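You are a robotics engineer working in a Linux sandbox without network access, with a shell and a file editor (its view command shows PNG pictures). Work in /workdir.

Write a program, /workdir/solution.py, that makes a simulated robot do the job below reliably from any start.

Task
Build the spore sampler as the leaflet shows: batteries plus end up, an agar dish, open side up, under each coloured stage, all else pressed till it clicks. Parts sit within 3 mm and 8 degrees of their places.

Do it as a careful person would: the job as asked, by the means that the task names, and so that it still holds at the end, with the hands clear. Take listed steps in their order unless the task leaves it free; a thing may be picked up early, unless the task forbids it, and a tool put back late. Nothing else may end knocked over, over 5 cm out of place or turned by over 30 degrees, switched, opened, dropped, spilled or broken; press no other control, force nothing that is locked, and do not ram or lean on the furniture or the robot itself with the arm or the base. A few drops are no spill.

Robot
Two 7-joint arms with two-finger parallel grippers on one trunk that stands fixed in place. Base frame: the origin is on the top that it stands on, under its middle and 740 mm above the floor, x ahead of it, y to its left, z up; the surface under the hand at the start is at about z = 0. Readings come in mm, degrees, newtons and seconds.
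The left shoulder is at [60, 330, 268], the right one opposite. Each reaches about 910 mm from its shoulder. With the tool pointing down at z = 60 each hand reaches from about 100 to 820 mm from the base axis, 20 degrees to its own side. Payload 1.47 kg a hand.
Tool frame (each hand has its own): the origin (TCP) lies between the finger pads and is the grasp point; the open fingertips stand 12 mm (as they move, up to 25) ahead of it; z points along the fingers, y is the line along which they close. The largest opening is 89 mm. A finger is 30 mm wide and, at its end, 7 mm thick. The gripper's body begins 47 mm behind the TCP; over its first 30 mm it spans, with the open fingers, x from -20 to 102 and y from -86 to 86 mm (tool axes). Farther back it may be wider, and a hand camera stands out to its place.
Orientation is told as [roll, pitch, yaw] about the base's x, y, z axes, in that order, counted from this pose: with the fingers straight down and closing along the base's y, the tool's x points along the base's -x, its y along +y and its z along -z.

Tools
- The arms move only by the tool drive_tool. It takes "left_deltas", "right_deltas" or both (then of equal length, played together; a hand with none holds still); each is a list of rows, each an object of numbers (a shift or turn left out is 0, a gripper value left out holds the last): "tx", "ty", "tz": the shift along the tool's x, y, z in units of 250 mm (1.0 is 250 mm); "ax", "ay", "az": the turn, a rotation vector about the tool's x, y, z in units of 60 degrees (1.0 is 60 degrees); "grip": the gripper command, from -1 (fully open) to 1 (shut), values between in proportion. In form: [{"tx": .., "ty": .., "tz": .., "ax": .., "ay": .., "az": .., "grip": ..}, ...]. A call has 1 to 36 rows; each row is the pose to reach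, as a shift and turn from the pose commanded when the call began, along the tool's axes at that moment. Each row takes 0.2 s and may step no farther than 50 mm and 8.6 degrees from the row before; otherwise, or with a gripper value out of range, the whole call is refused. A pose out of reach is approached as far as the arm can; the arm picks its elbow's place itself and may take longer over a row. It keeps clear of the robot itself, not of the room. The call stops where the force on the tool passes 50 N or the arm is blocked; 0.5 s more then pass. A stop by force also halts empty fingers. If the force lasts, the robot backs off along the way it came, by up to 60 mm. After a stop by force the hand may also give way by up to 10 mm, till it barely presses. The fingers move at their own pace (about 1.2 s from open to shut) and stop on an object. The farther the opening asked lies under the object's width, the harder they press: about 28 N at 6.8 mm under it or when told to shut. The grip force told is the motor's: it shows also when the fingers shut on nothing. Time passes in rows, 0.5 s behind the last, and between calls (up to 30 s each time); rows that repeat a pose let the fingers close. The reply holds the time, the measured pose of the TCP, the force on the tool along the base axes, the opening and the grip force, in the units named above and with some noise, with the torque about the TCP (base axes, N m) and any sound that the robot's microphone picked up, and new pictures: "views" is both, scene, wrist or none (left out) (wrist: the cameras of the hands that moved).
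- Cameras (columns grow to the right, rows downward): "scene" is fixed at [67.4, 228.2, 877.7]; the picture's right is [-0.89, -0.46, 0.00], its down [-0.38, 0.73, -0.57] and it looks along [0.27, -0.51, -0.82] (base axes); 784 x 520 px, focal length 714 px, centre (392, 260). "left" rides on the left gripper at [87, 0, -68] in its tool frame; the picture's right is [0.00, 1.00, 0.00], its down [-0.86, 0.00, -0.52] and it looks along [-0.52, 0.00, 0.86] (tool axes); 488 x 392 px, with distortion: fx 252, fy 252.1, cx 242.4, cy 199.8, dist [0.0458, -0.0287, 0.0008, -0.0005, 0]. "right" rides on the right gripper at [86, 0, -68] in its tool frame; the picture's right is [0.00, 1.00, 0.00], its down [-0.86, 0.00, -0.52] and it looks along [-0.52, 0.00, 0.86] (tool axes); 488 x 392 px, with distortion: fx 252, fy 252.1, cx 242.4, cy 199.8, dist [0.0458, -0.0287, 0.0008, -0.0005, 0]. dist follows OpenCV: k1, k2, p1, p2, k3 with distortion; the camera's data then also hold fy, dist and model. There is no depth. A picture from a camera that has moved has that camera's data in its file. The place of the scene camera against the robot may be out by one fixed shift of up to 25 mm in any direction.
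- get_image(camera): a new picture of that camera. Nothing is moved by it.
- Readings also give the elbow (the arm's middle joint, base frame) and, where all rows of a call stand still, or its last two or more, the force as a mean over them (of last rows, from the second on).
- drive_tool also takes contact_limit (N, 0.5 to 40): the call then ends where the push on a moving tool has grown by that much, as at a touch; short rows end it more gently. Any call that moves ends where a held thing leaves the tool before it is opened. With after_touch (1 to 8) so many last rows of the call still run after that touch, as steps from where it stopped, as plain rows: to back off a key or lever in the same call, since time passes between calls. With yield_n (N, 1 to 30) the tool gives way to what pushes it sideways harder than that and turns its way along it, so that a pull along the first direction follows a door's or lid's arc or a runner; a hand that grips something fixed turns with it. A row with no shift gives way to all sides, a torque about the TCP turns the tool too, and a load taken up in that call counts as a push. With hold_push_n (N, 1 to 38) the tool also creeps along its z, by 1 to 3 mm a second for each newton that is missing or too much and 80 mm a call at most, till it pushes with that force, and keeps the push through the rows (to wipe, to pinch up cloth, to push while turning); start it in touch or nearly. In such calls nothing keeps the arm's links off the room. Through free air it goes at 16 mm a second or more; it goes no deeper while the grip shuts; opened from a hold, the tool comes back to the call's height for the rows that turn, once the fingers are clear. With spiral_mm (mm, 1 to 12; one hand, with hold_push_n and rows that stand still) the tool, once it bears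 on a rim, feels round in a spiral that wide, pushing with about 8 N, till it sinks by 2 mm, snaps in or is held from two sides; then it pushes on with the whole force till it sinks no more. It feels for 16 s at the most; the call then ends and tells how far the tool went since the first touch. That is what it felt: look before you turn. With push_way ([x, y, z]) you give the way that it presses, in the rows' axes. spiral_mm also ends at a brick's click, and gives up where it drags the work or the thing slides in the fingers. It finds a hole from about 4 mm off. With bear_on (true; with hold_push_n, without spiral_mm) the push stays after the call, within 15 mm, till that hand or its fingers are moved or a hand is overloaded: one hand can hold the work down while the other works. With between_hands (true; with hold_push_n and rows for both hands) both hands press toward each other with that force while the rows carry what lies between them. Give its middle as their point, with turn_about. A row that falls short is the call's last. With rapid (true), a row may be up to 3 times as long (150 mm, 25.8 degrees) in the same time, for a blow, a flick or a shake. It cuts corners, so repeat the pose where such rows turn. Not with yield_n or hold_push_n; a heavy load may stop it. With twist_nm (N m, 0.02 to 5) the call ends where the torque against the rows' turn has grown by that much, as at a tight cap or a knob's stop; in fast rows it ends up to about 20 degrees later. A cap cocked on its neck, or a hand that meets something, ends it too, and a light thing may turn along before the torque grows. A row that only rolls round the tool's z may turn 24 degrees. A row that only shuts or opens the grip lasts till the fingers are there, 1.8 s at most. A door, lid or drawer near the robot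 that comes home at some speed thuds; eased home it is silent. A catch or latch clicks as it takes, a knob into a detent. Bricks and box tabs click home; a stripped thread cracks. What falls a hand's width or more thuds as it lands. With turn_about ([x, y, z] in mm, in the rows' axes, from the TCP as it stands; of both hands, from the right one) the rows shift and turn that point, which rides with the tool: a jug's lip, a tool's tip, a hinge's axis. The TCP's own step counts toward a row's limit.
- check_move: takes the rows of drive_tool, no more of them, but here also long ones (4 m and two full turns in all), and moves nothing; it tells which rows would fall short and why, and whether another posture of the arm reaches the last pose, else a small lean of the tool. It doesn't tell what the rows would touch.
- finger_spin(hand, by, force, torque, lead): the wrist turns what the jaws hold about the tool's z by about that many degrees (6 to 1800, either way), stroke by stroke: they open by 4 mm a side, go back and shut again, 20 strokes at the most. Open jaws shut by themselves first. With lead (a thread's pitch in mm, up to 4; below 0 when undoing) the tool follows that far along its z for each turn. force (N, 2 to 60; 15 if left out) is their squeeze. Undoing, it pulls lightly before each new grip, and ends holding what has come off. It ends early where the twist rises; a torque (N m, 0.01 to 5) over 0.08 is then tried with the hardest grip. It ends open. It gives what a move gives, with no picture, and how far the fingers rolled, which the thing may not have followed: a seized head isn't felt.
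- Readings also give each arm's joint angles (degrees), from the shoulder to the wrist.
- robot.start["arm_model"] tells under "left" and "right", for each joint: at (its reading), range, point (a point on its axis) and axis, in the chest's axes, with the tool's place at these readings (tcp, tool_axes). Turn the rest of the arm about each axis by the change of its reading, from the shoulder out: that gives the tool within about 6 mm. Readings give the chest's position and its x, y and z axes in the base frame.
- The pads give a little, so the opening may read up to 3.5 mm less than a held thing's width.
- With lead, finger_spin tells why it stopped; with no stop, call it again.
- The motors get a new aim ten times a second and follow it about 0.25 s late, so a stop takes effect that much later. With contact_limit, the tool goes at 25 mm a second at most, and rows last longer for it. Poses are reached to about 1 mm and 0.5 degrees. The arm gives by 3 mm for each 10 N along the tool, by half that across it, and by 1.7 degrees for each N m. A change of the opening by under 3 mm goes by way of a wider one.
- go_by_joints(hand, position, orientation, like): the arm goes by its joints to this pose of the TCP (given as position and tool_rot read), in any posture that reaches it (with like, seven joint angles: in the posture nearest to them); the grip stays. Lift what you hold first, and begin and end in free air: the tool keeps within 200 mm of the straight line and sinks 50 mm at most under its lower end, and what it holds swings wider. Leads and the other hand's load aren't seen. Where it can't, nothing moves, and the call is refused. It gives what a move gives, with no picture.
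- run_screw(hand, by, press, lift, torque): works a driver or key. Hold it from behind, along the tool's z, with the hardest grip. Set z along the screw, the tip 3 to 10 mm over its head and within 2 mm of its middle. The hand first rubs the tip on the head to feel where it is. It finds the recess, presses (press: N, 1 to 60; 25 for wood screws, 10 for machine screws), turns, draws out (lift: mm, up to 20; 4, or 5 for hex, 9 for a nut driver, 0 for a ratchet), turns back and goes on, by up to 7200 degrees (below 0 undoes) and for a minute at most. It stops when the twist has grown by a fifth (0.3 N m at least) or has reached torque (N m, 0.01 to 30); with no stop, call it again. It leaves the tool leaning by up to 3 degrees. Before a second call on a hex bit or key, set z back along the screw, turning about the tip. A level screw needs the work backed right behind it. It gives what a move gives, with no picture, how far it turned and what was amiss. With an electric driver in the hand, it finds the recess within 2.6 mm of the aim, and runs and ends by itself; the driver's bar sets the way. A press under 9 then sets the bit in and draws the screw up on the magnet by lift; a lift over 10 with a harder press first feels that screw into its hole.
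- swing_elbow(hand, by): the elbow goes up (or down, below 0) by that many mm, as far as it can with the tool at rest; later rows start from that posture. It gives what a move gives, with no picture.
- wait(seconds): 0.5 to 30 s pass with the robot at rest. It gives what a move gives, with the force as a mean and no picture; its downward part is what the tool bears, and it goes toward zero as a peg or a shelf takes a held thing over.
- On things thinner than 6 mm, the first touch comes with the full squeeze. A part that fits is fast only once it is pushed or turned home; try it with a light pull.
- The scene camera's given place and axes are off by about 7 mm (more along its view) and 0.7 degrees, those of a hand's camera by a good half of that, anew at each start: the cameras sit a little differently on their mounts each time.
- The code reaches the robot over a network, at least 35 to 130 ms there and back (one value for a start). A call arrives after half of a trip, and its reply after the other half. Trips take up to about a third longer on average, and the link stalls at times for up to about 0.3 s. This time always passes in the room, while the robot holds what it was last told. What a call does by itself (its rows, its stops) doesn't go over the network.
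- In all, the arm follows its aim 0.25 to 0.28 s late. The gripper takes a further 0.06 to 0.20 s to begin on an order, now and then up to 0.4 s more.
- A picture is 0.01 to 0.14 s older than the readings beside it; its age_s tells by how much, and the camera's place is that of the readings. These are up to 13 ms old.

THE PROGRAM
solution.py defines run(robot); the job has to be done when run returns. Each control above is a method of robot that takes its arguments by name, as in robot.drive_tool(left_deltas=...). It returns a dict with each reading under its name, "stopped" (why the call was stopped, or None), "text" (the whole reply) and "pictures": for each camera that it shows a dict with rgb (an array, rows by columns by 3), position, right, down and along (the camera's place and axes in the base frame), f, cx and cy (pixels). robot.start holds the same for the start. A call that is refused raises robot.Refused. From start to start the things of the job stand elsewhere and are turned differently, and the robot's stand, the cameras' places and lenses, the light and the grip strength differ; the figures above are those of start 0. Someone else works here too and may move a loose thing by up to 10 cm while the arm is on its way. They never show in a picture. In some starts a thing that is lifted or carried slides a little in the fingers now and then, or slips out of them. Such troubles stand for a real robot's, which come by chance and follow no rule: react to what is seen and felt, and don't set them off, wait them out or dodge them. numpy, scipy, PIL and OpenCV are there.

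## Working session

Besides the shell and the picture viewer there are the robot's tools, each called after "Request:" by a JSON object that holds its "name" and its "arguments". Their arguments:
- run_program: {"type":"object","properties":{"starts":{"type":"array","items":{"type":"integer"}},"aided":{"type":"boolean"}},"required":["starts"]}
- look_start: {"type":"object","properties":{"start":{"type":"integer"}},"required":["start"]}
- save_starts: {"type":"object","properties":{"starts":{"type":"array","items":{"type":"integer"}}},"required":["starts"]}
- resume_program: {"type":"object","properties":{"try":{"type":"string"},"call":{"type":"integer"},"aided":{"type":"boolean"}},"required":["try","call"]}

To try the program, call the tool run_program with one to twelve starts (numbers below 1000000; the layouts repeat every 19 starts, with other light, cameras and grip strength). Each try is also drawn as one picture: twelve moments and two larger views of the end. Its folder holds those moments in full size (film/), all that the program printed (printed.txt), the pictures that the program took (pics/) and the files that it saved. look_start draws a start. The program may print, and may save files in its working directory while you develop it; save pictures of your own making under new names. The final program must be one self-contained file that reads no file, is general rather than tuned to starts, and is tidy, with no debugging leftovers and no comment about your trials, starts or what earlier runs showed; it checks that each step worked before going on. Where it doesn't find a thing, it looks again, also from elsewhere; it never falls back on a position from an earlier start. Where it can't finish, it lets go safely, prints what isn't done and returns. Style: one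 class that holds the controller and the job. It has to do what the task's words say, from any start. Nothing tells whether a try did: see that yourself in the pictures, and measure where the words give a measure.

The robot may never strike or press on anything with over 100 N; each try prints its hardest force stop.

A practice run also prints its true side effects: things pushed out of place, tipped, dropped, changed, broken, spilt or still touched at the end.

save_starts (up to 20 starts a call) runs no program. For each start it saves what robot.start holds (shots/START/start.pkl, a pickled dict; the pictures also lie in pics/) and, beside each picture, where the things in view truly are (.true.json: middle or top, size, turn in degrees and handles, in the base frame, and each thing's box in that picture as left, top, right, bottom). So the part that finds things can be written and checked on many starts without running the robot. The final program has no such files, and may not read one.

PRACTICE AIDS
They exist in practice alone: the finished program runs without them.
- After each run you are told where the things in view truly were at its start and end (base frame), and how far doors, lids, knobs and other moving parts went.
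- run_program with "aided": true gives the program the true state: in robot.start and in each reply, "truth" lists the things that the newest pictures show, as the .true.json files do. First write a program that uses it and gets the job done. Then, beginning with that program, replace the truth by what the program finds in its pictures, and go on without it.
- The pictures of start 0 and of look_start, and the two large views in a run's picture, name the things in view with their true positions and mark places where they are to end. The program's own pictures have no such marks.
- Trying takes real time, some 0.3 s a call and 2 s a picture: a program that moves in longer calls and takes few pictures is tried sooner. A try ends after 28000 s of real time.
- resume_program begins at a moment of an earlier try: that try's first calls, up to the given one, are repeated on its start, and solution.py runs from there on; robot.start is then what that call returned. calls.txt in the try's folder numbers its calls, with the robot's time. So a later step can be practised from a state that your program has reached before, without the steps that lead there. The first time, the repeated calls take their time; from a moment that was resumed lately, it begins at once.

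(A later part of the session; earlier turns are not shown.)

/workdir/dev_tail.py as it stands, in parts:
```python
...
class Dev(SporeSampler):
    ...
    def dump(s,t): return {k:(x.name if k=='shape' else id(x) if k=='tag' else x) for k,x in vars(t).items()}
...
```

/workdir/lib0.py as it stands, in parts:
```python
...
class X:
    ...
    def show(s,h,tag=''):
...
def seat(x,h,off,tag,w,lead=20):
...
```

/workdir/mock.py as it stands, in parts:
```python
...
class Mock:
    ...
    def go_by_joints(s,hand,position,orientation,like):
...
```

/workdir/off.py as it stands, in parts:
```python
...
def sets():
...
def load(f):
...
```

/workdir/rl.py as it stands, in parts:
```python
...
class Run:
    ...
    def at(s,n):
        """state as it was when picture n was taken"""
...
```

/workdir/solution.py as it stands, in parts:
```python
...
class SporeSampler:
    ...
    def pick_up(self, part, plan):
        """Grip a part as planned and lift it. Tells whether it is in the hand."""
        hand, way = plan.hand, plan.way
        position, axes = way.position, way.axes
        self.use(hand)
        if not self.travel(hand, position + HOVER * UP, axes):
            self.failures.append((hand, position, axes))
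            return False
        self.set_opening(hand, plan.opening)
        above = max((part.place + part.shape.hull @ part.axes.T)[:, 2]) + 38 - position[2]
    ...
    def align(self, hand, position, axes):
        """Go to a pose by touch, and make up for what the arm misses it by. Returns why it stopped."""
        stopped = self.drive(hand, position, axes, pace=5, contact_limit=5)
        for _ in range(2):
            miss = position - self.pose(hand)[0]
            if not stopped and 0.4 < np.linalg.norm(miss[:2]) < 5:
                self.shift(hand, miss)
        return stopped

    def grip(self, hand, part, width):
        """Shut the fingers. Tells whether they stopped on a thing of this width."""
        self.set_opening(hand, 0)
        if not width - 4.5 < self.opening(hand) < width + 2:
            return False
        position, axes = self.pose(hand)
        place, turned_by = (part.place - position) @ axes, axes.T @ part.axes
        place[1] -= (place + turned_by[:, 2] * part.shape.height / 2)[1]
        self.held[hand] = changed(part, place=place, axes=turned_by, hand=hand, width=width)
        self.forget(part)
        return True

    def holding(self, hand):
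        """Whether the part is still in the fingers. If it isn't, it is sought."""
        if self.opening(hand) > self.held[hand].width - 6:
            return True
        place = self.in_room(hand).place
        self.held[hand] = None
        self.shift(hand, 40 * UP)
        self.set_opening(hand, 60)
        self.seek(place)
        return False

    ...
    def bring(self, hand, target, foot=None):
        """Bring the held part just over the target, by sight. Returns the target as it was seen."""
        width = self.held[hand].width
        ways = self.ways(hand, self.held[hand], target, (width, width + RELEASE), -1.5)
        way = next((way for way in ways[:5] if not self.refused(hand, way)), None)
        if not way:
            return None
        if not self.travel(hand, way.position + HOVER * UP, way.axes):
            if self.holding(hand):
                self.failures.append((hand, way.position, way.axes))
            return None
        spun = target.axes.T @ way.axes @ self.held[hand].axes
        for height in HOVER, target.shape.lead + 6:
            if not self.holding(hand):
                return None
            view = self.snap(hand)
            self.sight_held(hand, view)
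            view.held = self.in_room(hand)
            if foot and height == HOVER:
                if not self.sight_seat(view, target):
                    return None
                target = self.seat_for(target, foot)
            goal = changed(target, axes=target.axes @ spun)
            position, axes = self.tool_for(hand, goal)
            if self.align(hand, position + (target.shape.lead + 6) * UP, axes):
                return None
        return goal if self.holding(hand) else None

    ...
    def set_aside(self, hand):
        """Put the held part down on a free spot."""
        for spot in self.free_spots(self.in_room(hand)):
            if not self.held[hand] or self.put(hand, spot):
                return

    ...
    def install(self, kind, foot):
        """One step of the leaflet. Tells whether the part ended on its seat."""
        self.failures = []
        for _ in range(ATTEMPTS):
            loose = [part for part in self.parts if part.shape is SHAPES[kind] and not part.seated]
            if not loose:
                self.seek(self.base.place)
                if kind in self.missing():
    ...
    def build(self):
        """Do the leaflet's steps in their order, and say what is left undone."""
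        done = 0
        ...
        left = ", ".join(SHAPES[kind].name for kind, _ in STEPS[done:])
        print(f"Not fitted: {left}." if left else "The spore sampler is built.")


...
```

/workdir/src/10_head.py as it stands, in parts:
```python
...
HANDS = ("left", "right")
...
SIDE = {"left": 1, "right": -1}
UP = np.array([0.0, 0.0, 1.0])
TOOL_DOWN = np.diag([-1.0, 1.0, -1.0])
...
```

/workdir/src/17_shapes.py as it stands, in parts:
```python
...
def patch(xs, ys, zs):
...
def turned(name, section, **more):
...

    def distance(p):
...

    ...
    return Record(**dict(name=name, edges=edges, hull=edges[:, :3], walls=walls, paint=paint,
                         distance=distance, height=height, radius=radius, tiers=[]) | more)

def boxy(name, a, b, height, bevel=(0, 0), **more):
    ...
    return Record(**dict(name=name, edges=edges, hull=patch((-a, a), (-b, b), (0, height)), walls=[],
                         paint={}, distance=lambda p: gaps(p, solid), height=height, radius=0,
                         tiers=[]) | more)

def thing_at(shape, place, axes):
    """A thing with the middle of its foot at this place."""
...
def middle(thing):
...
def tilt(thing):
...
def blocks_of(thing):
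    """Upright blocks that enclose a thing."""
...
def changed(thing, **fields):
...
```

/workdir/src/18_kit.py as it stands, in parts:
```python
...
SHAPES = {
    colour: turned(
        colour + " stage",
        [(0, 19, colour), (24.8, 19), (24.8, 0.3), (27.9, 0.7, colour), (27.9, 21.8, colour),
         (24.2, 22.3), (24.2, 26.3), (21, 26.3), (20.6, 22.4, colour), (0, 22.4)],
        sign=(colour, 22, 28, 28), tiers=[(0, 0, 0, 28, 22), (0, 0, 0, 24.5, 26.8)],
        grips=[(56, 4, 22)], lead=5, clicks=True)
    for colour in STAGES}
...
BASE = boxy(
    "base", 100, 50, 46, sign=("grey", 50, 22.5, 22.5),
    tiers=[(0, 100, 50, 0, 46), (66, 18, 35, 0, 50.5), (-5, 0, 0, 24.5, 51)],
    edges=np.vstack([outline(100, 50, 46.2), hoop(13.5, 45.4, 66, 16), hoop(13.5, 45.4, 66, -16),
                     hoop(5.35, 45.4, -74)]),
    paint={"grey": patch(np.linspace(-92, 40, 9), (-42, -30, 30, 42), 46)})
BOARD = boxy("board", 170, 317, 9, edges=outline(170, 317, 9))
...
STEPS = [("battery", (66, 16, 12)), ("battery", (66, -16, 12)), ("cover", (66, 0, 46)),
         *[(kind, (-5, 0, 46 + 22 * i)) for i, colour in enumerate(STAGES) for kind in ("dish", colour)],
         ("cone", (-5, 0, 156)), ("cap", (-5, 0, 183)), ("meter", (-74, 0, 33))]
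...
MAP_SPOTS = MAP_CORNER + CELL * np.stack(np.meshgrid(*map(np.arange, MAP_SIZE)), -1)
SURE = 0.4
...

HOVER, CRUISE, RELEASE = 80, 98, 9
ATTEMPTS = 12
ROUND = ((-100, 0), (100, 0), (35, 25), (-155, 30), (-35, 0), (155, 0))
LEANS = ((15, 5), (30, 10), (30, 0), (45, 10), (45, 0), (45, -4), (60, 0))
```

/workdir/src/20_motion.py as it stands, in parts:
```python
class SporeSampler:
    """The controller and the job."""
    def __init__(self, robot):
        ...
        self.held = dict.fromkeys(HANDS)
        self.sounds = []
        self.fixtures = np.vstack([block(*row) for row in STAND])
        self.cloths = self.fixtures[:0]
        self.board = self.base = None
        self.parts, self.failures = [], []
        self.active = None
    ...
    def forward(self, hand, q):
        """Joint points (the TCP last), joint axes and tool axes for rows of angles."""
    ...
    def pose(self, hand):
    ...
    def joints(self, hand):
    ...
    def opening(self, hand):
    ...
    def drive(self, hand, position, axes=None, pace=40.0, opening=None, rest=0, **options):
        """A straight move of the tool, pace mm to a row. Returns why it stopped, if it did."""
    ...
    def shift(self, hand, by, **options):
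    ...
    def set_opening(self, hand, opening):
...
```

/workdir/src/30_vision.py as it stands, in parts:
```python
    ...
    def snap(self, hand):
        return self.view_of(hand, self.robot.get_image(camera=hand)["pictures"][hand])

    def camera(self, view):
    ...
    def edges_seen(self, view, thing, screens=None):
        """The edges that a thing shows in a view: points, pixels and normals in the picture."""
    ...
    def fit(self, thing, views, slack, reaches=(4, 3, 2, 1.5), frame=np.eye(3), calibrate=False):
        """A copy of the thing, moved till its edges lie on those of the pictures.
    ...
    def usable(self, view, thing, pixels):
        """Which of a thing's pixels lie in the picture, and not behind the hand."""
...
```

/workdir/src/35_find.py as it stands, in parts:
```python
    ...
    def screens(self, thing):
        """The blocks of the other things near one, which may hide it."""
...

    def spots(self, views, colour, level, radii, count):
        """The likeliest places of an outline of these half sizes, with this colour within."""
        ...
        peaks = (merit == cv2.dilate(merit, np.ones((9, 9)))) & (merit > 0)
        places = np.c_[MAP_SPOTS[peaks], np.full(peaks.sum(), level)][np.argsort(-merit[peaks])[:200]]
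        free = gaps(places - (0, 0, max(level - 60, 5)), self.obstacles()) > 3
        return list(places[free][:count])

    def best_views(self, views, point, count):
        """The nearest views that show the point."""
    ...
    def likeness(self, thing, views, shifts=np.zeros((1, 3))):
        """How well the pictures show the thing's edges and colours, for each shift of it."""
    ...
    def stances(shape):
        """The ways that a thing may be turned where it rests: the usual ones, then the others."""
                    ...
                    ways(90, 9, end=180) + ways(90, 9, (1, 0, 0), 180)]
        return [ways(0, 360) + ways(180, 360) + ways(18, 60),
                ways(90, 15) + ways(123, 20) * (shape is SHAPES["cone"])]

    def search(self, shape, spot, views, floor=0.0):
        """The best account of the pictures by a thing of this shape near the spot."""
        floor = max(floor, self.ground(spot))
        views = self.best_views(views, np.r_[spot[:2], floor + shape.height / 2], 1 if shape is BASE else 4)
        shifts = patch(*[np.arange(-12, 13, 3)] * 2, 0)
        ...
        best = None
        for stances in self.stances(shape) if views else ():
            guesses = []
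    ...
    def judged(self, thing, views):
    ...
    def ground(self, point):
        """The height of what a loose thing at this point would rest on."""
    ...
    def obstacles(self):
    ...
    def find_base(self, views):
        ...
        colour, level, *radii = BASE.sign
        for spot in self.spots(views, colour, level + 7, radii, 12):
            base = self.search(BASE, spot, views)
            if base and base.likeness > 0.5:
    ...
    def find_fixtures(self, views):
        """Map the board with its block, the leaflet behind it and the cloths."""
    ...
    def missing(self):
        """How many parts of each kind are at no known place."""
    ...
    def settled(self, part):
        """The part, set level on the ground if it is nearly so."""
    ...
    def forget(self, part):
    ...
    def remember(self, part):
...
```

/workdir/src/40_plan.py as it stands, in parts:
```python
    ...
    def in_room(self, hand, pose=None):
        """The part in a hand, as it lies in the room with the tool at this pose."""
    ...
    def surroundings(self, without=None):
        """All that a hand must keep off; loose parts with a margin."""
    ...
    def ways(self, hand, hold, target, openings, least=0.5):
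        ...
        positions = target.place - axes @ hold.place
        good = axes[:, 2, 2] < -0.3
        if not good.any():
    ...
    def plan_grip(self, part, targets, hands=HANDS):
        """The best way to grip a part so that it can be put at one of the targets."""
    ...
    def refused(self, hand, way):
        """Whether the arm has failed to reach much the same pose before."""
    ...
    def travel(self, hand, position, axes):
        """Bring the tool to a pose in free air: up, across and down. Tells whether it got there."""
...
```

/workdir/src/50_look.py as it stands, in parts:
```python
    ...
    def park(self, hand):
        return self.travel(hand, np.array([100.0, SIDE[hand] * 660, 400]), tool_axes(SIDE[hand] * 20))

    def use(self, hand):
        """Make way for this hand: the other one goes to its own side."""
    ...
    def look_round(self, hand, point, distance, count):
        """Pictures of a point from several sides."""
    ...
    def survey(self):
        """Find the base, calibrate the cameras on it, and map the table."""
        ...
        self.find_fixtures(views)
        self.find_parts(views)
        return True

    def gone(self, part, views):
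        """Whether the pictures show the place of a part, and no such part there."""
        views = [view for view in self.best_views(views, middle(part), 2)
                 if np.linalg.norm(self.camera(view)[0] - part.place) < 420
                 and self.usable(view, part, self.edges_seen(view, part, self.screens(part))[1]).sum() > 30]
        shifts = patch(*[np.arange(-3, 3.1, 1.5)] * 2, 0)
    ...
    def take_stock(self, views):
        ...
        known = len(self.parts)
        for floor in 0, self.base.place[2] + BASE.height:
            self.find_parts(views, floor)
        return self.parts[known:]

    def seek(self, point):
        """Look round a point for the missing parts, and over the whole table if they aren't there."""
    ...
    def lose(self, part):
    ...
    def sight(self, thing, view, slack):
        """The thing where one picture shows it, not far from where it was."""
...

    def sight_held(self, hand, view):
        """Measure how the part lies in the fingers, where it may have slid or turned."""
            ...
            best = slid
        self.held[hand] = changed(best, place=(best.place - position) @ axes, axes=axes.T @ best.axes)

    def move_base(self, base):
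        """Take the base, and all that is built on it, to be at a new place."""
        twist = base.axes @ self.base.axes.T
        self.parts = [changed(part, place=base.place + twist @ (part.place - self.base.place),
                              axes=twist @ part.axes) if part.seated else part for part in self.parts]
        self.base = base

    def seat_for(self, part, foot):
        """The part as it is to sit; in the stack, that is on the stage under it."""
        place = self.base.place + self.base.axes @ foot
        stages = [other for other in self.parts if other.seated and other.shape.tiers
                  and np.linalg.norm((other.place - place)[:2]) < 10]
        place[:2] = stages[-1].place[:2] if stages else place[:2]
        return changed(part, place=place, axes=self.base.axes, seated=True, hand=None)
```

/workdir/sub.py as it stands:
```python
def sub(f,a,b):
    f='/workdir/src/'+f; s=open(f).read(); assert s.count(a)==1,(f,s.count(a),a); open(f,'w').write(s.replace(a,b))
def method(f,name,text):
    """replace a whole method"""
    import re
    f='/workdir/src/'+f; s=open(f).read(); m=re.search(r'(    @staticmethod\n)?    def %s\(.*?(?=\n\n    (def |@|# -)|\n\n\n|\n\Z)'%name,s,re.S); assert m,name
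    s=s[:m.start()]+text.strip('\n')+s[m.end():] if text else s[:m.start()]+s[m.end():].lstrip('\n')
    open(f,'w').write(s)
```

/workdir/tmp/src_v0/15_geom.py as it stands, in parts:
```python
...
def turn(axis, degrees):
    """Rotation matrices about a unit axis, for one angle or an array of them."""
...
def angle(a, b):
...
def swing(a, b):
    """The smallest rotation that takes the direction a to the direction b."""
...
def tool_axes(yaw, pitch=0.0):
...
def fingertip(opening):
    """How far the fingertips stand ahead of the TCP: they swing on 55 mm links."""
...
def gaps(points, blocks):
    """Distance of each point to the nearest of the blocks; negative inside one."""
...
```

View /workdir/tmp/a.png

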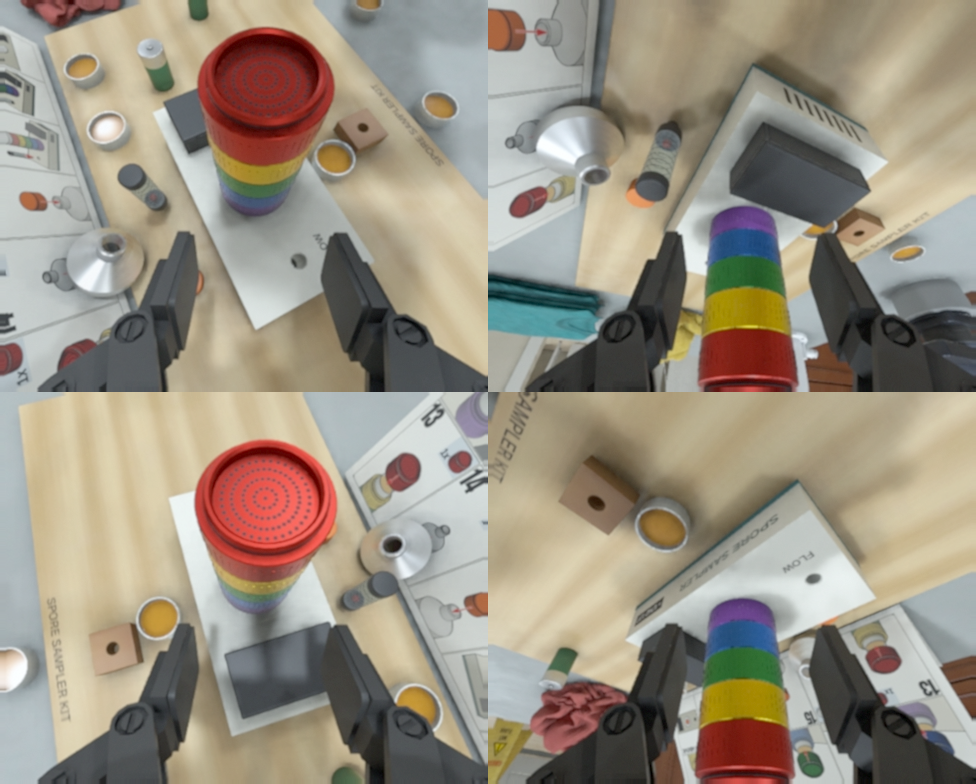

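```bash
cd /workdir; cp -r src tmp/src_v1; cat > e1.py <<'EOF'
from sub import *
# ---- motion
sub('20_motion.py','        self.sounds = []\n','        self.unclicked = 0\n')
sub('20_motion.py','self.parts, self.failures = [], []','self.parts, self.failures, self.phantoms = [], [], []')
method('20_motion.py','take','''
    def listen(self, reply):
        """Keep count of the joints that are yet to click, or have come undone."""
        heard = str(reply.get("heard"))
        self.unclicked = max(self.unclicked + heard.count("pop") - heard.count("snap"), 0)
        return reply

    def take(self, reply):
        self.state = self.listen(reply)
        return reply["stopped"]
''')
method('20_motion.py','go','''
    def rise(self, hand, level):
        """Lift the empty hand to this height, also if it first loses touch with something."""
        goal = np.r_[self.aim[hand][0][:2], level]
        if self.drive(hand, goal, pace=15):
            self.drive(hand, goal, pace=15)

    def go(self, hand, position, axes, q):
        """A straight move of the joints. Returns why it failed, if it did.

        It is made in legs that bow so little that the arm picks no way of its own.
        """
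        a, between, b = self.forward(hand, np.linspace(self.joints(hand), q, 3))[0][:, 7]
        bow = between - (a + b) / 2
        legs = 1 + int(np.sqrt(max(np.linalg.norm(bow) / 150, -bow[2] / 35)))
        stops = np.linspace(self.joints(hand), q, legs + 1)[1:]
        points, _, frames = self.forward(hand, stops)
        points[-1, 7], frames[-1] = position, axes
        for point, frame, like in zip(points[:, 7], frames, stops):
            angles = Rotation.from_matrix(frame @ TOOL_DOWN).as_euler("xyz", degrees=True)
            try:
                stopped = self.take(self.robot.go_by_joints(
                    hand=hand, position=point.tolist(), orientation=angles.tolist(), like=like.tolist()))
            except self.robot.Refused as refusal:
                return str(refusal)
            self.aim[hand] = self.pose(hand) if stopped else (point, frame)
            if stopped:
                return stopped
        return None
''')
sub('30_vision.py','self.robot.get_image(camera=hand)["pictures"][hand]','self.listen(self.robot.get_image(camera=hand))["pictures"][hand]')
sub('50_look.py','np.array([100.0, SIDE[hand] * 660, 400]), tool_axes(SIDE[hand] * 20)','np.array([220.0, SIDE[hand] * 740, 380]), tool_axes(SIDE[hand] * 160)')
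# ---- kit
sub('18_kit.py','grips=[(56, 4, 22)], lead=5, clicks=True)','grips=[(56, 4, 22)], lead=5, clicks=True, top=22.4)')
sub('17_shapes.py','distance=distance, height=height, radius=radius, tiers=[])','distance=distance, height=height, top=height, radius=radius, tiers=[])')
sub('17_shapes.py','height=height, radius=0,\n                         tiers=[])','height=height, top=height,\n                         radius=0, tiers=[])')
sub('18_kit.py','HOVER, CRUISE, RELEASE = 80, 98, 9','HOVER, CRUISE, RELEASE, PINCH = 80, 98, 9, 6')
sub('18_kit.py','(45, -4), (60, 0))','(45, -4), (60, 0), (60, 10),\n         (70, 10), (88, 10))')
# ---- finding
sub('35_find.py','''    def spots(self, views, colour, level, radii, count):''','''    def spots(self, views, colour, level, radii, count, taken):''')
sub('35_find.py','''        free = gaps(places - (0, 0, max(level - 60, 5)), self.obstacles()) > 3
        return list(places[free][:count])''','''        return list(places[gaps(places - 8 * UP, taken) > 0][:count])''')
sub('35_find.py','''        return [ways(0, 360) + ways(180, 360) + ways(18, 60),
                ways(90, 15) + ways(123, 20) * (shape is SHAPES["cone"])]''','''        return [ways(0, 360) + ways(180, 360) + ways(18, 60),
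                ways(90, 15) + ways(123, 20) * (shape is SHAPES["cone"]),
                ways(38, 30) + ways(62, 24) + ways(155, 45)]''')
sub('35_find.py','''    def search(self, shape, spot, views, floor=0.0):
        """The best account of the pictures by a thing of this shape near the spot."""
        floor = max(floor, self.ground(spot))
''','''    def search(self, shape, spot, views, floor, effort):
        """The best account of the pictures by a thing of this shape near the spot."""
''')
sub('35_find.py','for stances in self.stances(shape) if views else ():','for stances in self.stances(shape)[:effort] if views else ():')
method('35_find.py','obstacles','''
    def taken(self, shape):
        """Where a missing part of this shape can't be."""
        known = [part for part in self.parts if not part.seated or part.shape is shape]
        return np.vstack([self.fixtures, *map(blocks_of, known)])
''')
sub('35_find.py','''        for spot in self.spots(views, colour, level + 7, radii, 12):
            base = self.search(BASE, spot, views)''','''        for spot in self.spots(views, colour, level + 7, radii, 12, self.fixtures):
            base = self.search(BASE, spot, views, 0, 1)''')
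method('35_find.py','find_parts','''
    def leads(self, kind, views, effort):
        """Spots where a missing part of this kind may be, each with the height that it would rest at."""
        shape, count = SHAPES[kind], self.missing()[kind] + 2 * effort - 1
        colour, level, *radii = shape.sign
        signs = [(colour, level, radii)]
        if effort > 1:
            signs.append((next(iter(shape.paint)), shape.radius or radii[0],
                          (shape.radius or radii[1], shape.height / 2)))
        leads = [(self.seat, self.seat[2])] if self.seat is not None else []
        for floor in (4.5, 55)[:1 + (self.seat is not None)]:
            for colour, level, radii in signs:
                spots = self.spots(views, colour, floor + level, radii, count, self.taken(shape))
                leads += [(spot, self.ground(spot)) for spot in spots if abs(self.ground(spot) - floor) < 20]
        return leads

    def find_parts(self, views):
        """Add the missing parts, as far as the pictures show them."""
        for effort in 1, 3:
            for kind, wanted in self.missing().items():
                shape, found = SHAPES[kind], []
                for spot, floor in self.leads(kind, views, effort):
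                    if sum(part.likeness > SURE + 0.1 * (effort > 1) for part in found) < wanted:
                        found += filter(None, [self.search(shape, spot, views, floor, effort)])
                for part in sorted(found, key=lambda part: -part.likeness):
                    sure = part.likeness > SURE and part.match > SURE and tilt(part) < 25
                    likely = effort > 1 and min(part.likeness, part.match) > 0.3 and not any(
                        other.shape is shape and np.linalg.norm(middle(other) - middle(part)) < 15
                        for other in self.phantoms)
                    if kind in self.missing() and (sure or likely) and gaps(middle(part), self.taken(shape)) > 3:
                        self.parts.append(self.settled(part))
''')
sub('20_motion.py','self.board = self.base = None','self.board = self.base = self.seat = None')
sub('50_look.py','''        for floor in 0, self.base.place[2] + BASE.height:
            self.find_parts(views, floor)
''','''        self.find_parts(views)
''')
# ---- planning
sub('40_plan.py','good = axes[:, 2, 2] < -0.3','good = axes[:, 2, 2] < 0')
method('40_plan.py','holds','''
    @staticmethod
    def holds(part):
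        """The ways to have a part between the fingers, in the tool's axes."""
        shape = part.shape
        for rank, (width, low, high) in enumerate(shape.grips):
            for lean, aside in [(0, 0), *[(sign * a, b) for a, b in LEANS for sign in (1, -1)]]:
                tool = tool_axes(0 if rank else 90, lean)
                sine, cosine = np.abs(tool[2, ::2])
                depth = 4 * sine ** 4
                level = low + (15 - aside) * sine + depth * cosine
                if level > high - 4:
                    continue
                touch = np.array([-aside * np.sign(tool[2, 0]), 0, fingertip(width) - depth])
                cost = 4 * rank + abs(lean) / 10 + max(0, 8 + level - high)
                yield changed(part, place=touch - tool.T @ (level * UP), axes=tool.T, width=width, cost=cost)
                if tilt(part) > 100 and width > 1.9 * shape.radius:
                    axes = tool.T @ turn((1, 0, 0), 180)
                    yield changed(part, place=touch - axes @ ((high - level) * UP), axes=axes,
                                  width=width, cost=cost)
''')
EOF
python3 e1.py; cat > src/60_job.py <<'EOF'

    # ------------------------------------------------------------------ gripping
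    def pick_up(self, part, plan):
        """Grip a part as planned and lift it. Tells whether it is in the hand."""
        hand, position, axes = plan.hand, plan.way.position, plan.way.axes
        self.use(hand)
        if not self.travel(hand, position + HOVER * UP, axes):
            self.failures.append((hand, position, axes))
            return False
        self.set_opening(hand, plan.opening)
        above = max((part.place + part.shape.hull @ part.axes.T)[:, 2]) + 38 - position[2]
        for height in HOVER, np.clip(above, 20, HOVER - 10):
            if height < HOVER:
                self.drive(hand, position + height * UP, axes)
            seen = self.confirm(part, self.snap(hand))
            if not seen:
                return False
            axes = seen.axes @ part.axes.T @ axes
            position, part = seen.place - axes @ plan.hold.place, seen
        if not self.align(hand, position + height * UP, axes):
            self.shift(hand, -height * UP, pace=5, contact_limit=4)
        reached = np.linalg.norm(self.pose(hand)[0] - position) < 3
        if reached and self.grip(hand, part, plan.hold.width):
            self.shift(hand, HOVER * UP, pace=20)
            return self.holding(hand)
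        self.failures.append((hand, position, axes))
        self.set_opening(hand, plan.opening)
        self.rise(hand, position[2] + HOVER)
        self.lose(part)
        return False

    def align(self, hand, position, axes):
        """Go to a pose by touch, and make up for what the arm misses it by. Returns why it stopped."""
        stopped = self.drive(hand, position, axes, pace=5, contact_limit=5)
        for _ in range(2):
            miss = position - self.pose(hand)[0]
            if not stopped and 0.4 < np.linalg.norm(miss[:2]) < 5:
                self.shift(hand, miss)
        return stopped

    def grip(self, hand, part, width):
        """Shut the fingers. Tells whether they stopped on a thing of this width."""
        self.set_opening(hand, 0)
        if not width - 4.5 < self.opening(hand) < width + 2:
            return False
        position, axes = self.pose(hand)
        place, turned_by = (part.place - position) @ axes, axes.T @ part.axes
        place[1] -= (place + turned_by[:, 2] * part.shape.height / 2)[1]
        self.held[hand] = changed(part, place=place, axes=turned_by, hand=hand, width=width)
        self.forget(part)
        return True

    def holding(self, hand):
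        """Whether the part is still in the fingers. If it isn't, it is sought."""
        if self.opening(hand) > self.held[hand].width - 6:
            return True
        place = self.in_room(hand).place
        self.held[hand] = None
        self.rise(hand, self.pose(hand)[0][2] + 40)
        self.seek(place)
        return False

    # ------------------------------------------------------------------ placing
    def bring(self, hand, target, foot):
        """Bring the held part just over the target, by sight. Returns the target as it was seen."""
        width = self.held[hand].width
        ways = self.ways(hand, self.held[hand], target, (width, width + RELEASE), -1.5)
        way = next((way for way in ways if not self.refused(hand, way)), None)
        if not way:
            return None
        if not self.travel(hand, way.position + HOVER * UP, way.axes):
            if self.holding(hand):
                self.failures.append((hand, way.position, way.axes))
            return None
        spun = target.axes.T @ way.axes @ self.held[hand].axes
        for first in True, False:
            if not self.holding(hand):
                return None
            view = self.snap(hand)
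            self.sight_held(hand, view)
            if foot and first:
                if not self.sight_seat(view, target):
                    return None
                target = self.seat_for(target, foot)
            axes = target.axes @ spun @ self.held[hand].axes.T
            position = target.place - axes @ self.held[hand].place
            if self.align(hand, position + (target.shape.lead + 6) * UP, axes):
                self.back_off(hand)
                return None
        return changed(target, axes=target.axes @ spun) if self.holding(hand) else None

    def back_off(self, hand):
        if self.holding(hand):
            self.shift(hand, (self.held[hand].shape.lead + 25) * UP, pace=5)
            self.holding(hand)

    def height_over(self, hand, target):
        return self.in_room(hand).place[2] - target.place[2]

    def lower(self, hand, target, height):
        """Lower the held part by touch to this height over the target. Tells whether it got there."""
        self.shift(hand, 0, rest=2)
        tare = self.force(hand)
        for limit in 3, 4, 5:
            self.shift(hand, (height - self.height_over(hand, target)) * UP, pace=1.5, contact_limit=limit)
            self.shift(hand, 0, rest=2)
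            if self.opening(hand) < self.held[hand].width - 6:
                return False
            force = self.force(hand) - tare
            if np.linalg.norm(force) > 1.5:
                self.shift(hand, np.clip(force * (0.2, 0.2, 0.3), -2, 2))
            if self.height_over(hand, target) < max(height, 0) + 2:
                return True
        return False

    def press_home(self, hand, part):
        """Press on a part that lies on its seat, with the fingertips. Tells whether it went home.

        Gripped, it would pass the arm's sideways error on to the joints below and undo them.
        """
        axes, corner = self.aim[hand][1], 0
        if angle(axes[:, 2], -UP) < 8:
            axes = swing(axes[:, 2], -UP) @ axes
        else:
            corner = -15 * np.sign(axes[2, 0])
        home = part.place + part.shape.top * UP - axes @ (corner, 0, fingertip(PINCH))
        self.rise(hand, home[2] + 14)
        self.drive(hand, home + 14 * UP, axes, opening=PINCH, rest=3)
        for limit in 9, 13, 18:
            self.align(hand, home + 7 * UP, axes)
            self.shift(hand, 0, rest=2)
            tare = self.force(hand)[2]
            self.shift(hand, -4 * UP, pace=2, contact_limit=3)
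            for _ in range(15):
                if self.unclicked and self.force(hand)[2] < tare + limit:
                    self.shift(hand, -UP)
            height = self.pose(hand)[0][2] - home[2]
            self.rise(hand, home[2] + 8)
            if not self.unclicked:
                return True
        self.unclicked = 0
        return height < 1.5

    def put(self, hand, target, foot=None):
        """Put the held part at the target and let it go. Tells whether it is there, as it should be."""
        target = self.bring(hand, target, foot)
        if not target:
            return False
        clicks = target.seated and target.shape.clicks
        self.unclicked += clicks
        if not self.lower(hand, target, 2.5 if clicks else -3):
            self.back_off(hand)
            self.unclicked = max(self.unclicked - clicks, 0)
            return False
        self.set_opening(hand, self.held[hand].width + RELEASE)
        self.held[hand] = None
        self.remember(target)
        home = not (clicks and self.unclicked) or self.press_home(hand, target)
        self.rise(hand, self.pose(hand)[0][2] + 60)
        if home and (clicks or not target.seated or self.sits(hand, target)):
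            return True
        self.lose(target)
        return False

    def free_spots(self, part, lying=False):
        """Places on the board where the part can stand, or lie, by itself."""
        spots = patch(np.arange(-120, 121, 30), np.arange(-270, 271, 30), BOARD.height)
        spots = self.board.place + spots @ self.board.axes.T
        room = gaps(spots + 5 * UP, np.vstack([self.surroundings(part), self.cloths]))
        cost = np.linalg.norm(spots - part.place, axis=1) / 10 - np.minimum(room, 80)
        yaws = np.arange(0, 360, 90 if lying or not part.shape.radius else 360)
        return [changed(part, place=spots[i] - UP * (part.shape.hull @ axes[2]).min(), axes=axes,
                        hand=None, seated=False, inspected=False)
                for i in np.argsort(cost)[:6] if room[i] > 45
                for axes in turn(UP, yaws) @ turn((0, 1, 0), 90 * lying)]

    def set_aside(self, hand):
        """Put the held part down on a free spot."""
        for lying in False, True:
            for spot in self.free_spots(self.in_room(hand), lying) if self.held[hand] else ():
                if self.held[hand]:
                    self.put(hand, spot)

    # ------------------------------------------------------------------ the job
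    def plan_for(self, part, foot):
        """A plan to take the part to its seat, else to where it can be gripped better."""
        return (self.plan_grip(part, [self.seat_for(part, foot)])
                or self.plan_grip(part, self.free_spots(part))
                or tilt(part) > 100 and self.plan_grip(part, self.free_spots(part, lying=True)))

    def install(self, kind, foot):
        """One step of the leaflet. Tells whether the part ended on its seat."""
        self.failures, self.phantoms = [], []
        for _ in range(ATTEMPTS):
            self.seat = self.base.place + self.base.axes @ foot
            loose = [part for part in self.parts if part.shape is SHAPES[kind] and not part.seated]
            if not loose:
                self.seek(self.base.place)
                if self.missing()[kind] and not any(part.shape is SHAPES[kind] and not part.seated
                                                    for part in self.parts):
                    return False
                continue
            part = min(loose, key=lambda part: np.linalg.norm(part.place - self.seat))
            plan = (tilt(part) < 1 or part.inspected) and self.plan_for(part, foot)
            if not plan:
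                self.failures = []
                self.lose(part)
            elif self.pick_up(part, plan):
                hand = plan.hand
                for _ in range(4 if plan.target.seated else 0):
                    if self.held[hand] and self.put(hand, self.seat_for(part, foot), foot):
                        return True
                if not plan.target.seated:
                    self.put(hand, plan.target)
                self.set_aside(hand)
                if self.held[hand]:
                    return False
        return False

    def build(self):
        """Do the leaflet's steps in their order, and say what is left undone."""
        done = 0
        if self.survey():
            if self.missing():
                self.seek(self.base.place)
            while done < len(STEPS) and self.install(*STEPS[done]):
                done += 1
        for hand in HANDS:
            self.park(hand)
        left = ", ".join(SHAPES[kind].name for kind, _ in STEPS[done:])
        print(f"Not fitted: {left}." if left else "The spore sampler is built.")


def run(robot):
    SporeSampler(robot).build()
EOF
cat > e2.py <<'EOF'
from sub import *
sub('50_look.py','''    def sight_held(self, hand, view):''','''    def confirm(self, part, view):
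        """The part that the hand is over, unless it or a neighbour has been moved."""
        seen = self.sight(part, view, [4, 4, 0, 0, 0, 4])
        moved = [other for other in self.parts if not other.seated and other.tag is not part.tag
                 and np.linalg.norm(other.place - part.place) < 200 and self.gone(other, [view])]
        if seen.likeness < 0.25:
            self.phantoms.append(part)
            moved.append(part)
        if moved:
            for lost in moved:
                self.forget(lost)
            self.seek(middle(moved[-1]))
            return None
        self.remember(seen)
        return seen if np.linalg.norm(seen.place - part.place) < 4 else None

    def sits(self, hand, part):
        """Whether the part is seen on its seat, from where the hand is or else from all round."""
        for again in False, True:
            views = self.look_round(hand, middle(part), 200, 3) if again else [self.snap(hand)]
            seen = self.judged(self.fit(part, views, [2, 2, 1.5, 3, 3, 3], (6, 4, 3, 2, 1.5)), views)
            if seen.likeness > 0.15 and np.linalg.norm(seen.place - part.place) < 3 and tilt(seen) < 7:
                return True
        return False

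    def sight_held(self, hand, view):''')
sub('50_look.py','''axes=axes.T @ best.axes)

    def move_base''','''axes=axes.T @ best.axes)
        view.held = self.in_room(hand)

    def sight_seat(self, view, target):
        """Measure the base, and the stage under the target. Tells whether the base was there."""
        if self.shown(self.base, view) < 60:
            return True
        base = self.sight(self.base, view, [3, 3, 0.3, 0, 0, 2])
        if base.likeness < 0.35:
            return not self.follow_base(self.look_round(view.hand, self.base.place + 46 * UP, 300, 3))
        self.move_base(base)
        for stage in self.stack_under(target.place)[-1:]:
            self.remember(self.sight(stage, view, [0.5, 0.5, 0.2, 0, 0, 0]))
        return True

    def follow_base(self, views):
        """Find the base anew, near where it was. Tells whether it has been moved."""
        shifts = patch(*[np.arange(-120, 121, 3)] * 2, 0)
        guesses = []
        for twist in turn(UP, np.arange(-45, 46, 3)):
            guess = changed(self.base, axes=twist @ self.base.axes)
            evidence = self.likeness(guess, self.best_views(views, guess.place, 2), shifts)[1]
            guesses.append((evidence.max(), changed(guess, place=guess.place + shifts[evidence.argmax()])))
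        base = max(guesses, key=lambda pair: pair[0])[1]
        base = self.judged(self.fit(base, views, [4, 4, 2, 0, 0, 3], (7, 5, 3, 2, 1.5)), views)
        moved = np.linalg.norm(base.place - self.base.place) + angle(base.axes[:, 0], self.base.axes[:, 0])
        if base.likeness > 0.35:
            self.move_base(base)
        return base.likeness > 0.35 and moved > 4

    def move_base''')
method('50_look.py','seat_for','''
    def stack_under(self, place):
        """The stages, and the cone, that sit under a place; the topmost last."""
        return sorted((part for part in self.parts if part.seated and part.shape.tiers
                       and np.linalg.norm((part.place - place)[:2]) < 10), key=lambda part: part.place[2])

    def seat_for(self, part, foot):
        """The part as it is to sit; in the stack, that is on the stage under it."""
        place = self.base.place + self.base.axes @ foot
        for stage in self.stack_under(place)[-1:]:
            place[:2] = stage.place[:2]
        return changed(part, place=place, axes=self.base.axes, seated=True, hand=None)
''')
sub('50_look.py','''    def gone(self, part, views):''','''    def shown(self, thing, view):
        """How many points of a thing's edges the picture should show."""
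        return self.usable(view, thing, self.edges_seen(view, thing, self.screens(thing))[1]).sum()

    def gone(self, part, views):''')
sub('50_look.py','''                 if np.linalg.norm(self.camera(view)[0] - part.place) < 420
                 and self.usable(view, part, self.edges_seen(view, part, self.screens(part))[1]).sum() > 30]''','''                 if np.linalg.norm(self.camera(view)[0] - part.place) < 420 and self.shown(part, view) > 30]''')
EOF
python3 e2.py; cat off.py; cat t15.py
```

```text
"""offline harness"""
import pickle,glob,sys,time,numpy as np,cv2
from mont import mont
np.set_printoptions(precision=2,suppress=True,linewidth=170)
exec(compile(''.join(open(f).read() for f in sorted(glob.glob('/workdir/src/*.py'))),'sol','exec'))
class FakeRobot:
    Refused=RuntimeError
    def __init__(s,start): s.start=start
def sets():
    F={}
    for f in glob.glob('runs/008_*/pics.pkl')+glob.glob('runs/009_*/pics.pkl')+glob.glob('runs/010_*/pics.pkl'):
        F[int(f.split('start')[1].split('/')[0])%19]=f
    return dict(sorted(F.items()))
def mk(S,p):
    S.state=p['read']; v=S.view_of(p['cam'],p); v.tag=p['tag']; v.truth=p['truth']; return v
def load(f):
    D=pickle.load(open(f,'rb'))
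    if isinstance(D,list):
        n=int(f.split('start')[1].split('/')[0])%19
        D=dict(pics=D,start=pickle.load(open('shots/%d/start.pkl'%n,'rb')))
    S=SporeSampler(FakeRobot(D['start'])); V=[mk(S,p) for p in D['pics']]
    T=[]
    for tr in [D['start'].get('truth')]+[p['truth'] for p in D['pics']]:
        for t in tr or []:
            if not any(t['name']==u['name'] and np.hypot(*np.subtract(t['centre'],u['centre'])[:2])<8 for u in T): T.append(t)
    return S,V,T
def draw(S,v,things,c=None,w=70,sc=3,free=False):
    im=v.rgb.copy()
    if free: im=(im*(0.5+0.5*S.layer(v,'free')[...,None])).astype(np.uint8)
    if c is None and w: c=S.project(v,middle(things[0]))[0]
    if w:
        o=np.rint(c-w).astype(int); im=cv2.warpAffine(im,np.array([[1,0,-o[0]],[0,1,-o[1]]],float),(2*w,2*w))
    else: o=np.zeros(2)
    im=cv2.resize(im,None,fx=sc,fy=sc,interpolation=cv2.INTER_CUBIC)
    for t in things:
        for a in (S.edges_seen(v,t,S.screens(t))[1]-o+0.5)*sc-0.5:
            if abs(a).max()<5000: cv2.circle(im,(int(round(a[0])),int(round(a[1]))),1 if sc>1.5 else 0,(255,0,255),-1)
    return im
from off import *
cal=pickle.load(open('tmp/cal.pkl','rb'))
def kind(n):
    for k in SHAPES:
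        if k in n.split() and not (k=='battery' and 'cover' in n): return k
Ls=[int(a) for a in sys.argv[1:]]
for L,f in sets().items():
    if Ls and L not in Ls: continue
    S,V,T=load(f); t=[t for t in T if 'base' in t['name']][0]
    t0=time.time(); b=S.find_base([v for v in V if v.tag=='survey']); print('base',b and (b.place[:2]-t['centre'][:2]).round(),round(time.time()-t0),end=' ')
    for v in V: v.layers={}
    S.mount=cal[L]; S.log={}
    S.base=S.fit(thing_at(BASE,np.r_[t['centre'][:2],t['foot_top_z'][0]],turn(UP,t['yaw'])),V,[2,2,1,0,0,2])
    vs=V; t0=time.time()
    S.find_fixtures(vs); S.find_parts(vs)
    print('L',L,round(time.time()-t0),'s leaflet',S.leaflet.place-S.board.place,S.leaflet.match.round(2),len(S.cloths),'parts',len(S.parts))
    o=''
    for k,found in S.log.items():
        o+=' '+k[:3]+':'; false=0
        tt=[t for t in T if kind(t['name'])==k]
        for p in found:
            d=[np.linalg.norm(middle(p)-t['centre']) for t in tt]
            acc=any(p is q for q in S.parts)
            if acc:
                bad=tt and (min(d)>3.5 or abs(tilt(p)-tt[np.argmin(d)]['tilt'])>8)
                o+='%d'%(p.likeness*100)+('[!%.0fmm tilt %.0f/%s @%s]'%(min(d),tilt(p),tt[np.argmin(d)]['tilt'],tt[np.argmin(d)]['centre']) if bad else '')+','
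            elif tt and min(d)>15: false=max(false,p.likeness)
        o+='(%d)'%(false*100)
    print(o,flush=True)
    pickle.dump([(p.shape.name,p.place,p.axes) for p in S.parts],open('tmp/parts%d.pkl'%L,'wb'))
```

```bash
cd /workdir; cat > e3.py <<'EOF'
from sub import *
sub('35_find.py','def spots(self, views, colour, level, radii, count, taken):','def spots(self, views, colour, level, radii):')
sub('35_find.py','''        places = np.c_[MAP_SPOTS[peaks], np.full(peaks.sum(), level)][np.argsort(-merit[peaks])[:200]]
        return list(places[gaps(places - 8 * UP, taken) > 0][:count])''','''        return MAP_SPOTS[peaks][np.argsort(-merit[peaks])[:200]]''')
sub('35_find.py','''        for spot in self.spots(views, colour, level + 7, radii, 12, self.fixtures):
            base = self.search(BASE, spot, views, 0, 1)''','''        for spot in self.clear_of(self.spots(views, colour, level + 7, radii), 5, self.fixtures)[:12]:
            base = self.search(BASE, spot, views, 0, 1)''')
sub('35_find.py','''    def best_views(''','''    @staticmethod
    def clear_of(spots, level, blocks):
        return spots[gaps(np.c_[spots, np.full(len(spots), level)], blocks) > 3]

    def best_views(''')
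method('35_find.py','leads','''
    def leads(self, kind, views, effort):
        """Spots where a missing part of this kind may be, each with the height that it would rest at."""
        shape, count = SHAPES[kind], self.missing()[kind] + effort
        colour, level, *radii = shape.sign
        lying = next(iter(shape.paint)), shape.radius or radii[0], (shape.radius or radii[1], shape.height / 2)
        taken, deck = self.taken(shape), self.base.place[2] + BASE.height
        leads = [] if self.seat is None else [(self.seat, self.seat[2])]
        for colour, level, radii in [(colour, level, radii), lying][:effort]:
            spots = self.spots(views, colour, level + 4.5, radii)
            spots = self.clear_of(spots, 10, np.vstack([taken, blocks_of(self.base)]))
            leads += [(spot, self.ground(spot)) for spot in spots[:count]]
            if self.seat is not None:
                spots = self.clear_of(self.spots(views, colour, deck + level, radii), deck + 5, taken)
                leads += [(spot, deck) for spot in spots[:count] if self.ground(spot) > deck - 1]
        return leads
''')
sub('50_look.py','''            return not self.follow_base(self.look_round(view.hand, self.base.place + 46 * UP, 300, 3))''','''            views = self.look_round(view.hand, self.base.place + BASE.height * UP, 300, 3)
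            return not self.follow_base(views) and self.travel(view.hand, *view.tool)''')
EOF
python3 e3.py; cat > t15.py <<'EOF'
from off import *
cal=pickle.load(open('tmp/cal.pkl','rb'))
def kind(n):
    for k in SHAPES:
        if k in n.split() and not (k=='battery' and 'cover' in n): return k
Ls=[int(a) for a in sys.argv[1:]]
for L,f in sets().items():
    if Ls and L not in Ls: continue
    S,V,T=load(f); t=[t for t in T if 'base' in t['name']][0]
    S.mount=cal[L]
    S.base=S.fit(thing_at(BASE,np.r_[t['centre'][:2],t['foot_top_z'][0]],turn(UP,t['yaw'])),V,[2,2,1,0,0,2])
    t0=time.time(); S.find_fixtures(V); S.find_parts(V)
    o='L%d %ds parts %d'%(L,time.time()-t0,len(S.parts))
    for p in S.parts:
        k=kind(p.shape.name+' x') or ('battery' if p.shape.name=='battery' else 'cover'); tt=[t for t in T if kind(t['name'])==k]
        d=[np.linalg.norm(middle(p)-t['centre']) for t in tt]
        bad=tt and (min(d)>3.5 or abs(tilt(p)-tt[np.argmin(d)]['tilt'])>8)
        if bad or p.likeness<0.4 or p.match<0.45: o+=' | %s l%.2f m%.2f'%(k,p.likeness,p.match)+('[!%.0fmm tilt %.0f/%s @%s]'%(min(d),tilt(p),tt[np.argmin(d)]['tilt'],tt[np.argmin(d)]['centre']) if bad else '')
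    print(o,flush=True)
    pickle.dump([(p.shape.name,p.place,p.axes) for p in S.parts],open('tmp/parts%d.pkl'%L,'wb'))
EOF
cp -r tmp/parts*.pkl tmp/src_v1/; (python3 t15.py 0 1 2 3 4 5 6 7 8 > tmp/o1.txt &  python3 t15.py 9 10 11 12 13 14 15 16 17 18 > tmp/o2.txt; wait); cat tmp/o1.txt tmp/o2.txt
cat > t25.py <<'EOF'
from rl import *
R=Run('012_start2'); S,v=R.at(32); V=[R.view(n) for n in (32,33,34,35)]; S.seat=S.base.place+S.base.axes@(-5,0,156)
o=S.search
def se(shape,spot,views,floor,effort):
    r=o(shape,spot,views,floor,effort); print(effort,spot,floor,r and (middle(r),'%.0f %.2f %.2f'%(tilt(r),r.likeness,r.match))); return r
S.search=se; t=time.time(); print(S.missing()); S.find_parts(V); print(S.missing(),time.time()-t)
EOF
python3 t25.py
```

```text
L0 31s parts 16
L1 32s parts 16
L2 55s parts 16 | battery l0.39 m0.69
L3 33s parts 16
L4 77s parts 16 | battery l0.36 m0.91 | meter l0.39 m0.94
L5 46s parts 16 | cover l0.50 m0.56[!8mm tilt 7/7 @[156.0, -32.0, 16.0]]
L6 56s parts 16 | meter l0.38 m0.85
L7 29s parts 16
L8 30s parts 16
L9 31s parts 16
L10 31s parts 16
L11 55s parts 16 | battery l0.39 m0.74
L12 33s parts 16
L13 50s parts 16
L14 34s parts 16
L15 32s parts 16
L16 29s parts 16
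L17 29s parts 16
L18 51s parts 16 | battery l0.36 m0.54
Counter({'cone': 1})
1 [392.44 -74.79 164.92] 164.91506152506523 (array([392.54, -74.96, 184.79]), '1 0.09 0.23')
1 [474. -84.] 9.000251411886442 (array([475.92, -71.85,  36.89]), '20 0.14 0.18')
1 [606.  33.] 0 (array([619.46,  41.9 ,  20.96]), '3 0.06 0.20')
1 [432. -24.] 54.91434655721416 (array([419.52, -11.39,  76.06]), '177 0.19 0.11')
3 [392.44 -74.79 164.92] 164.91506152506523 (array([392.54, -74.96, 184.79]), '1 0.09 0.23')
3 [474. -84.] 9.000251411886442 (array([475.92, -71.85,  36.89]), '20 0.14 0.18')
3 [606.  33.] 0 (array([602.91,  31.53,  27.38]), '95 0.20 0.19')
3 [ 177. -123.] 0 (array([ 184.07, -109.64,   27.66]), '36 0.19 0.24')
3 [ 306. -195.] 9.000251411886442 (array([ 293.17, -180.67,   33.3 ]), '152 0.11 0.06')
3 [432. -24.] 54.91434655721416 (array([421.93, -31.12,  83.56]), '92 0.26 0.32')
3 [ 324. -186.] 9.000251411886442 (array([ 318.5 , -172.07,   38.29]), '88 0.11 0.12')
3 [ 486. -276.] 9.000251411886442 (array([ 485.83, -274.69,   43.04]), '45 0.25 0.22')
3 [477. -72.] 9.000251411886442 (array([463.93, -83.89,  28.16]), '123 0.17 0.19')
3 [ 420. -279.] 9.000251411886442 (array([ 410.11, -268.76,   36.04]), '84 0.18 0.28')
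3 [423. -33.] 54.91434655721416 (array([432.9 , -34.53,  83.65]), '89 0.23 0.25')
3 [ 348. -144.] 54.91434655721416 (array([ 353.14, -147.1 ,   85.9 ]), '34 0.13 0.17')
Counter({'cone': 1}) 37.932074546813965
```

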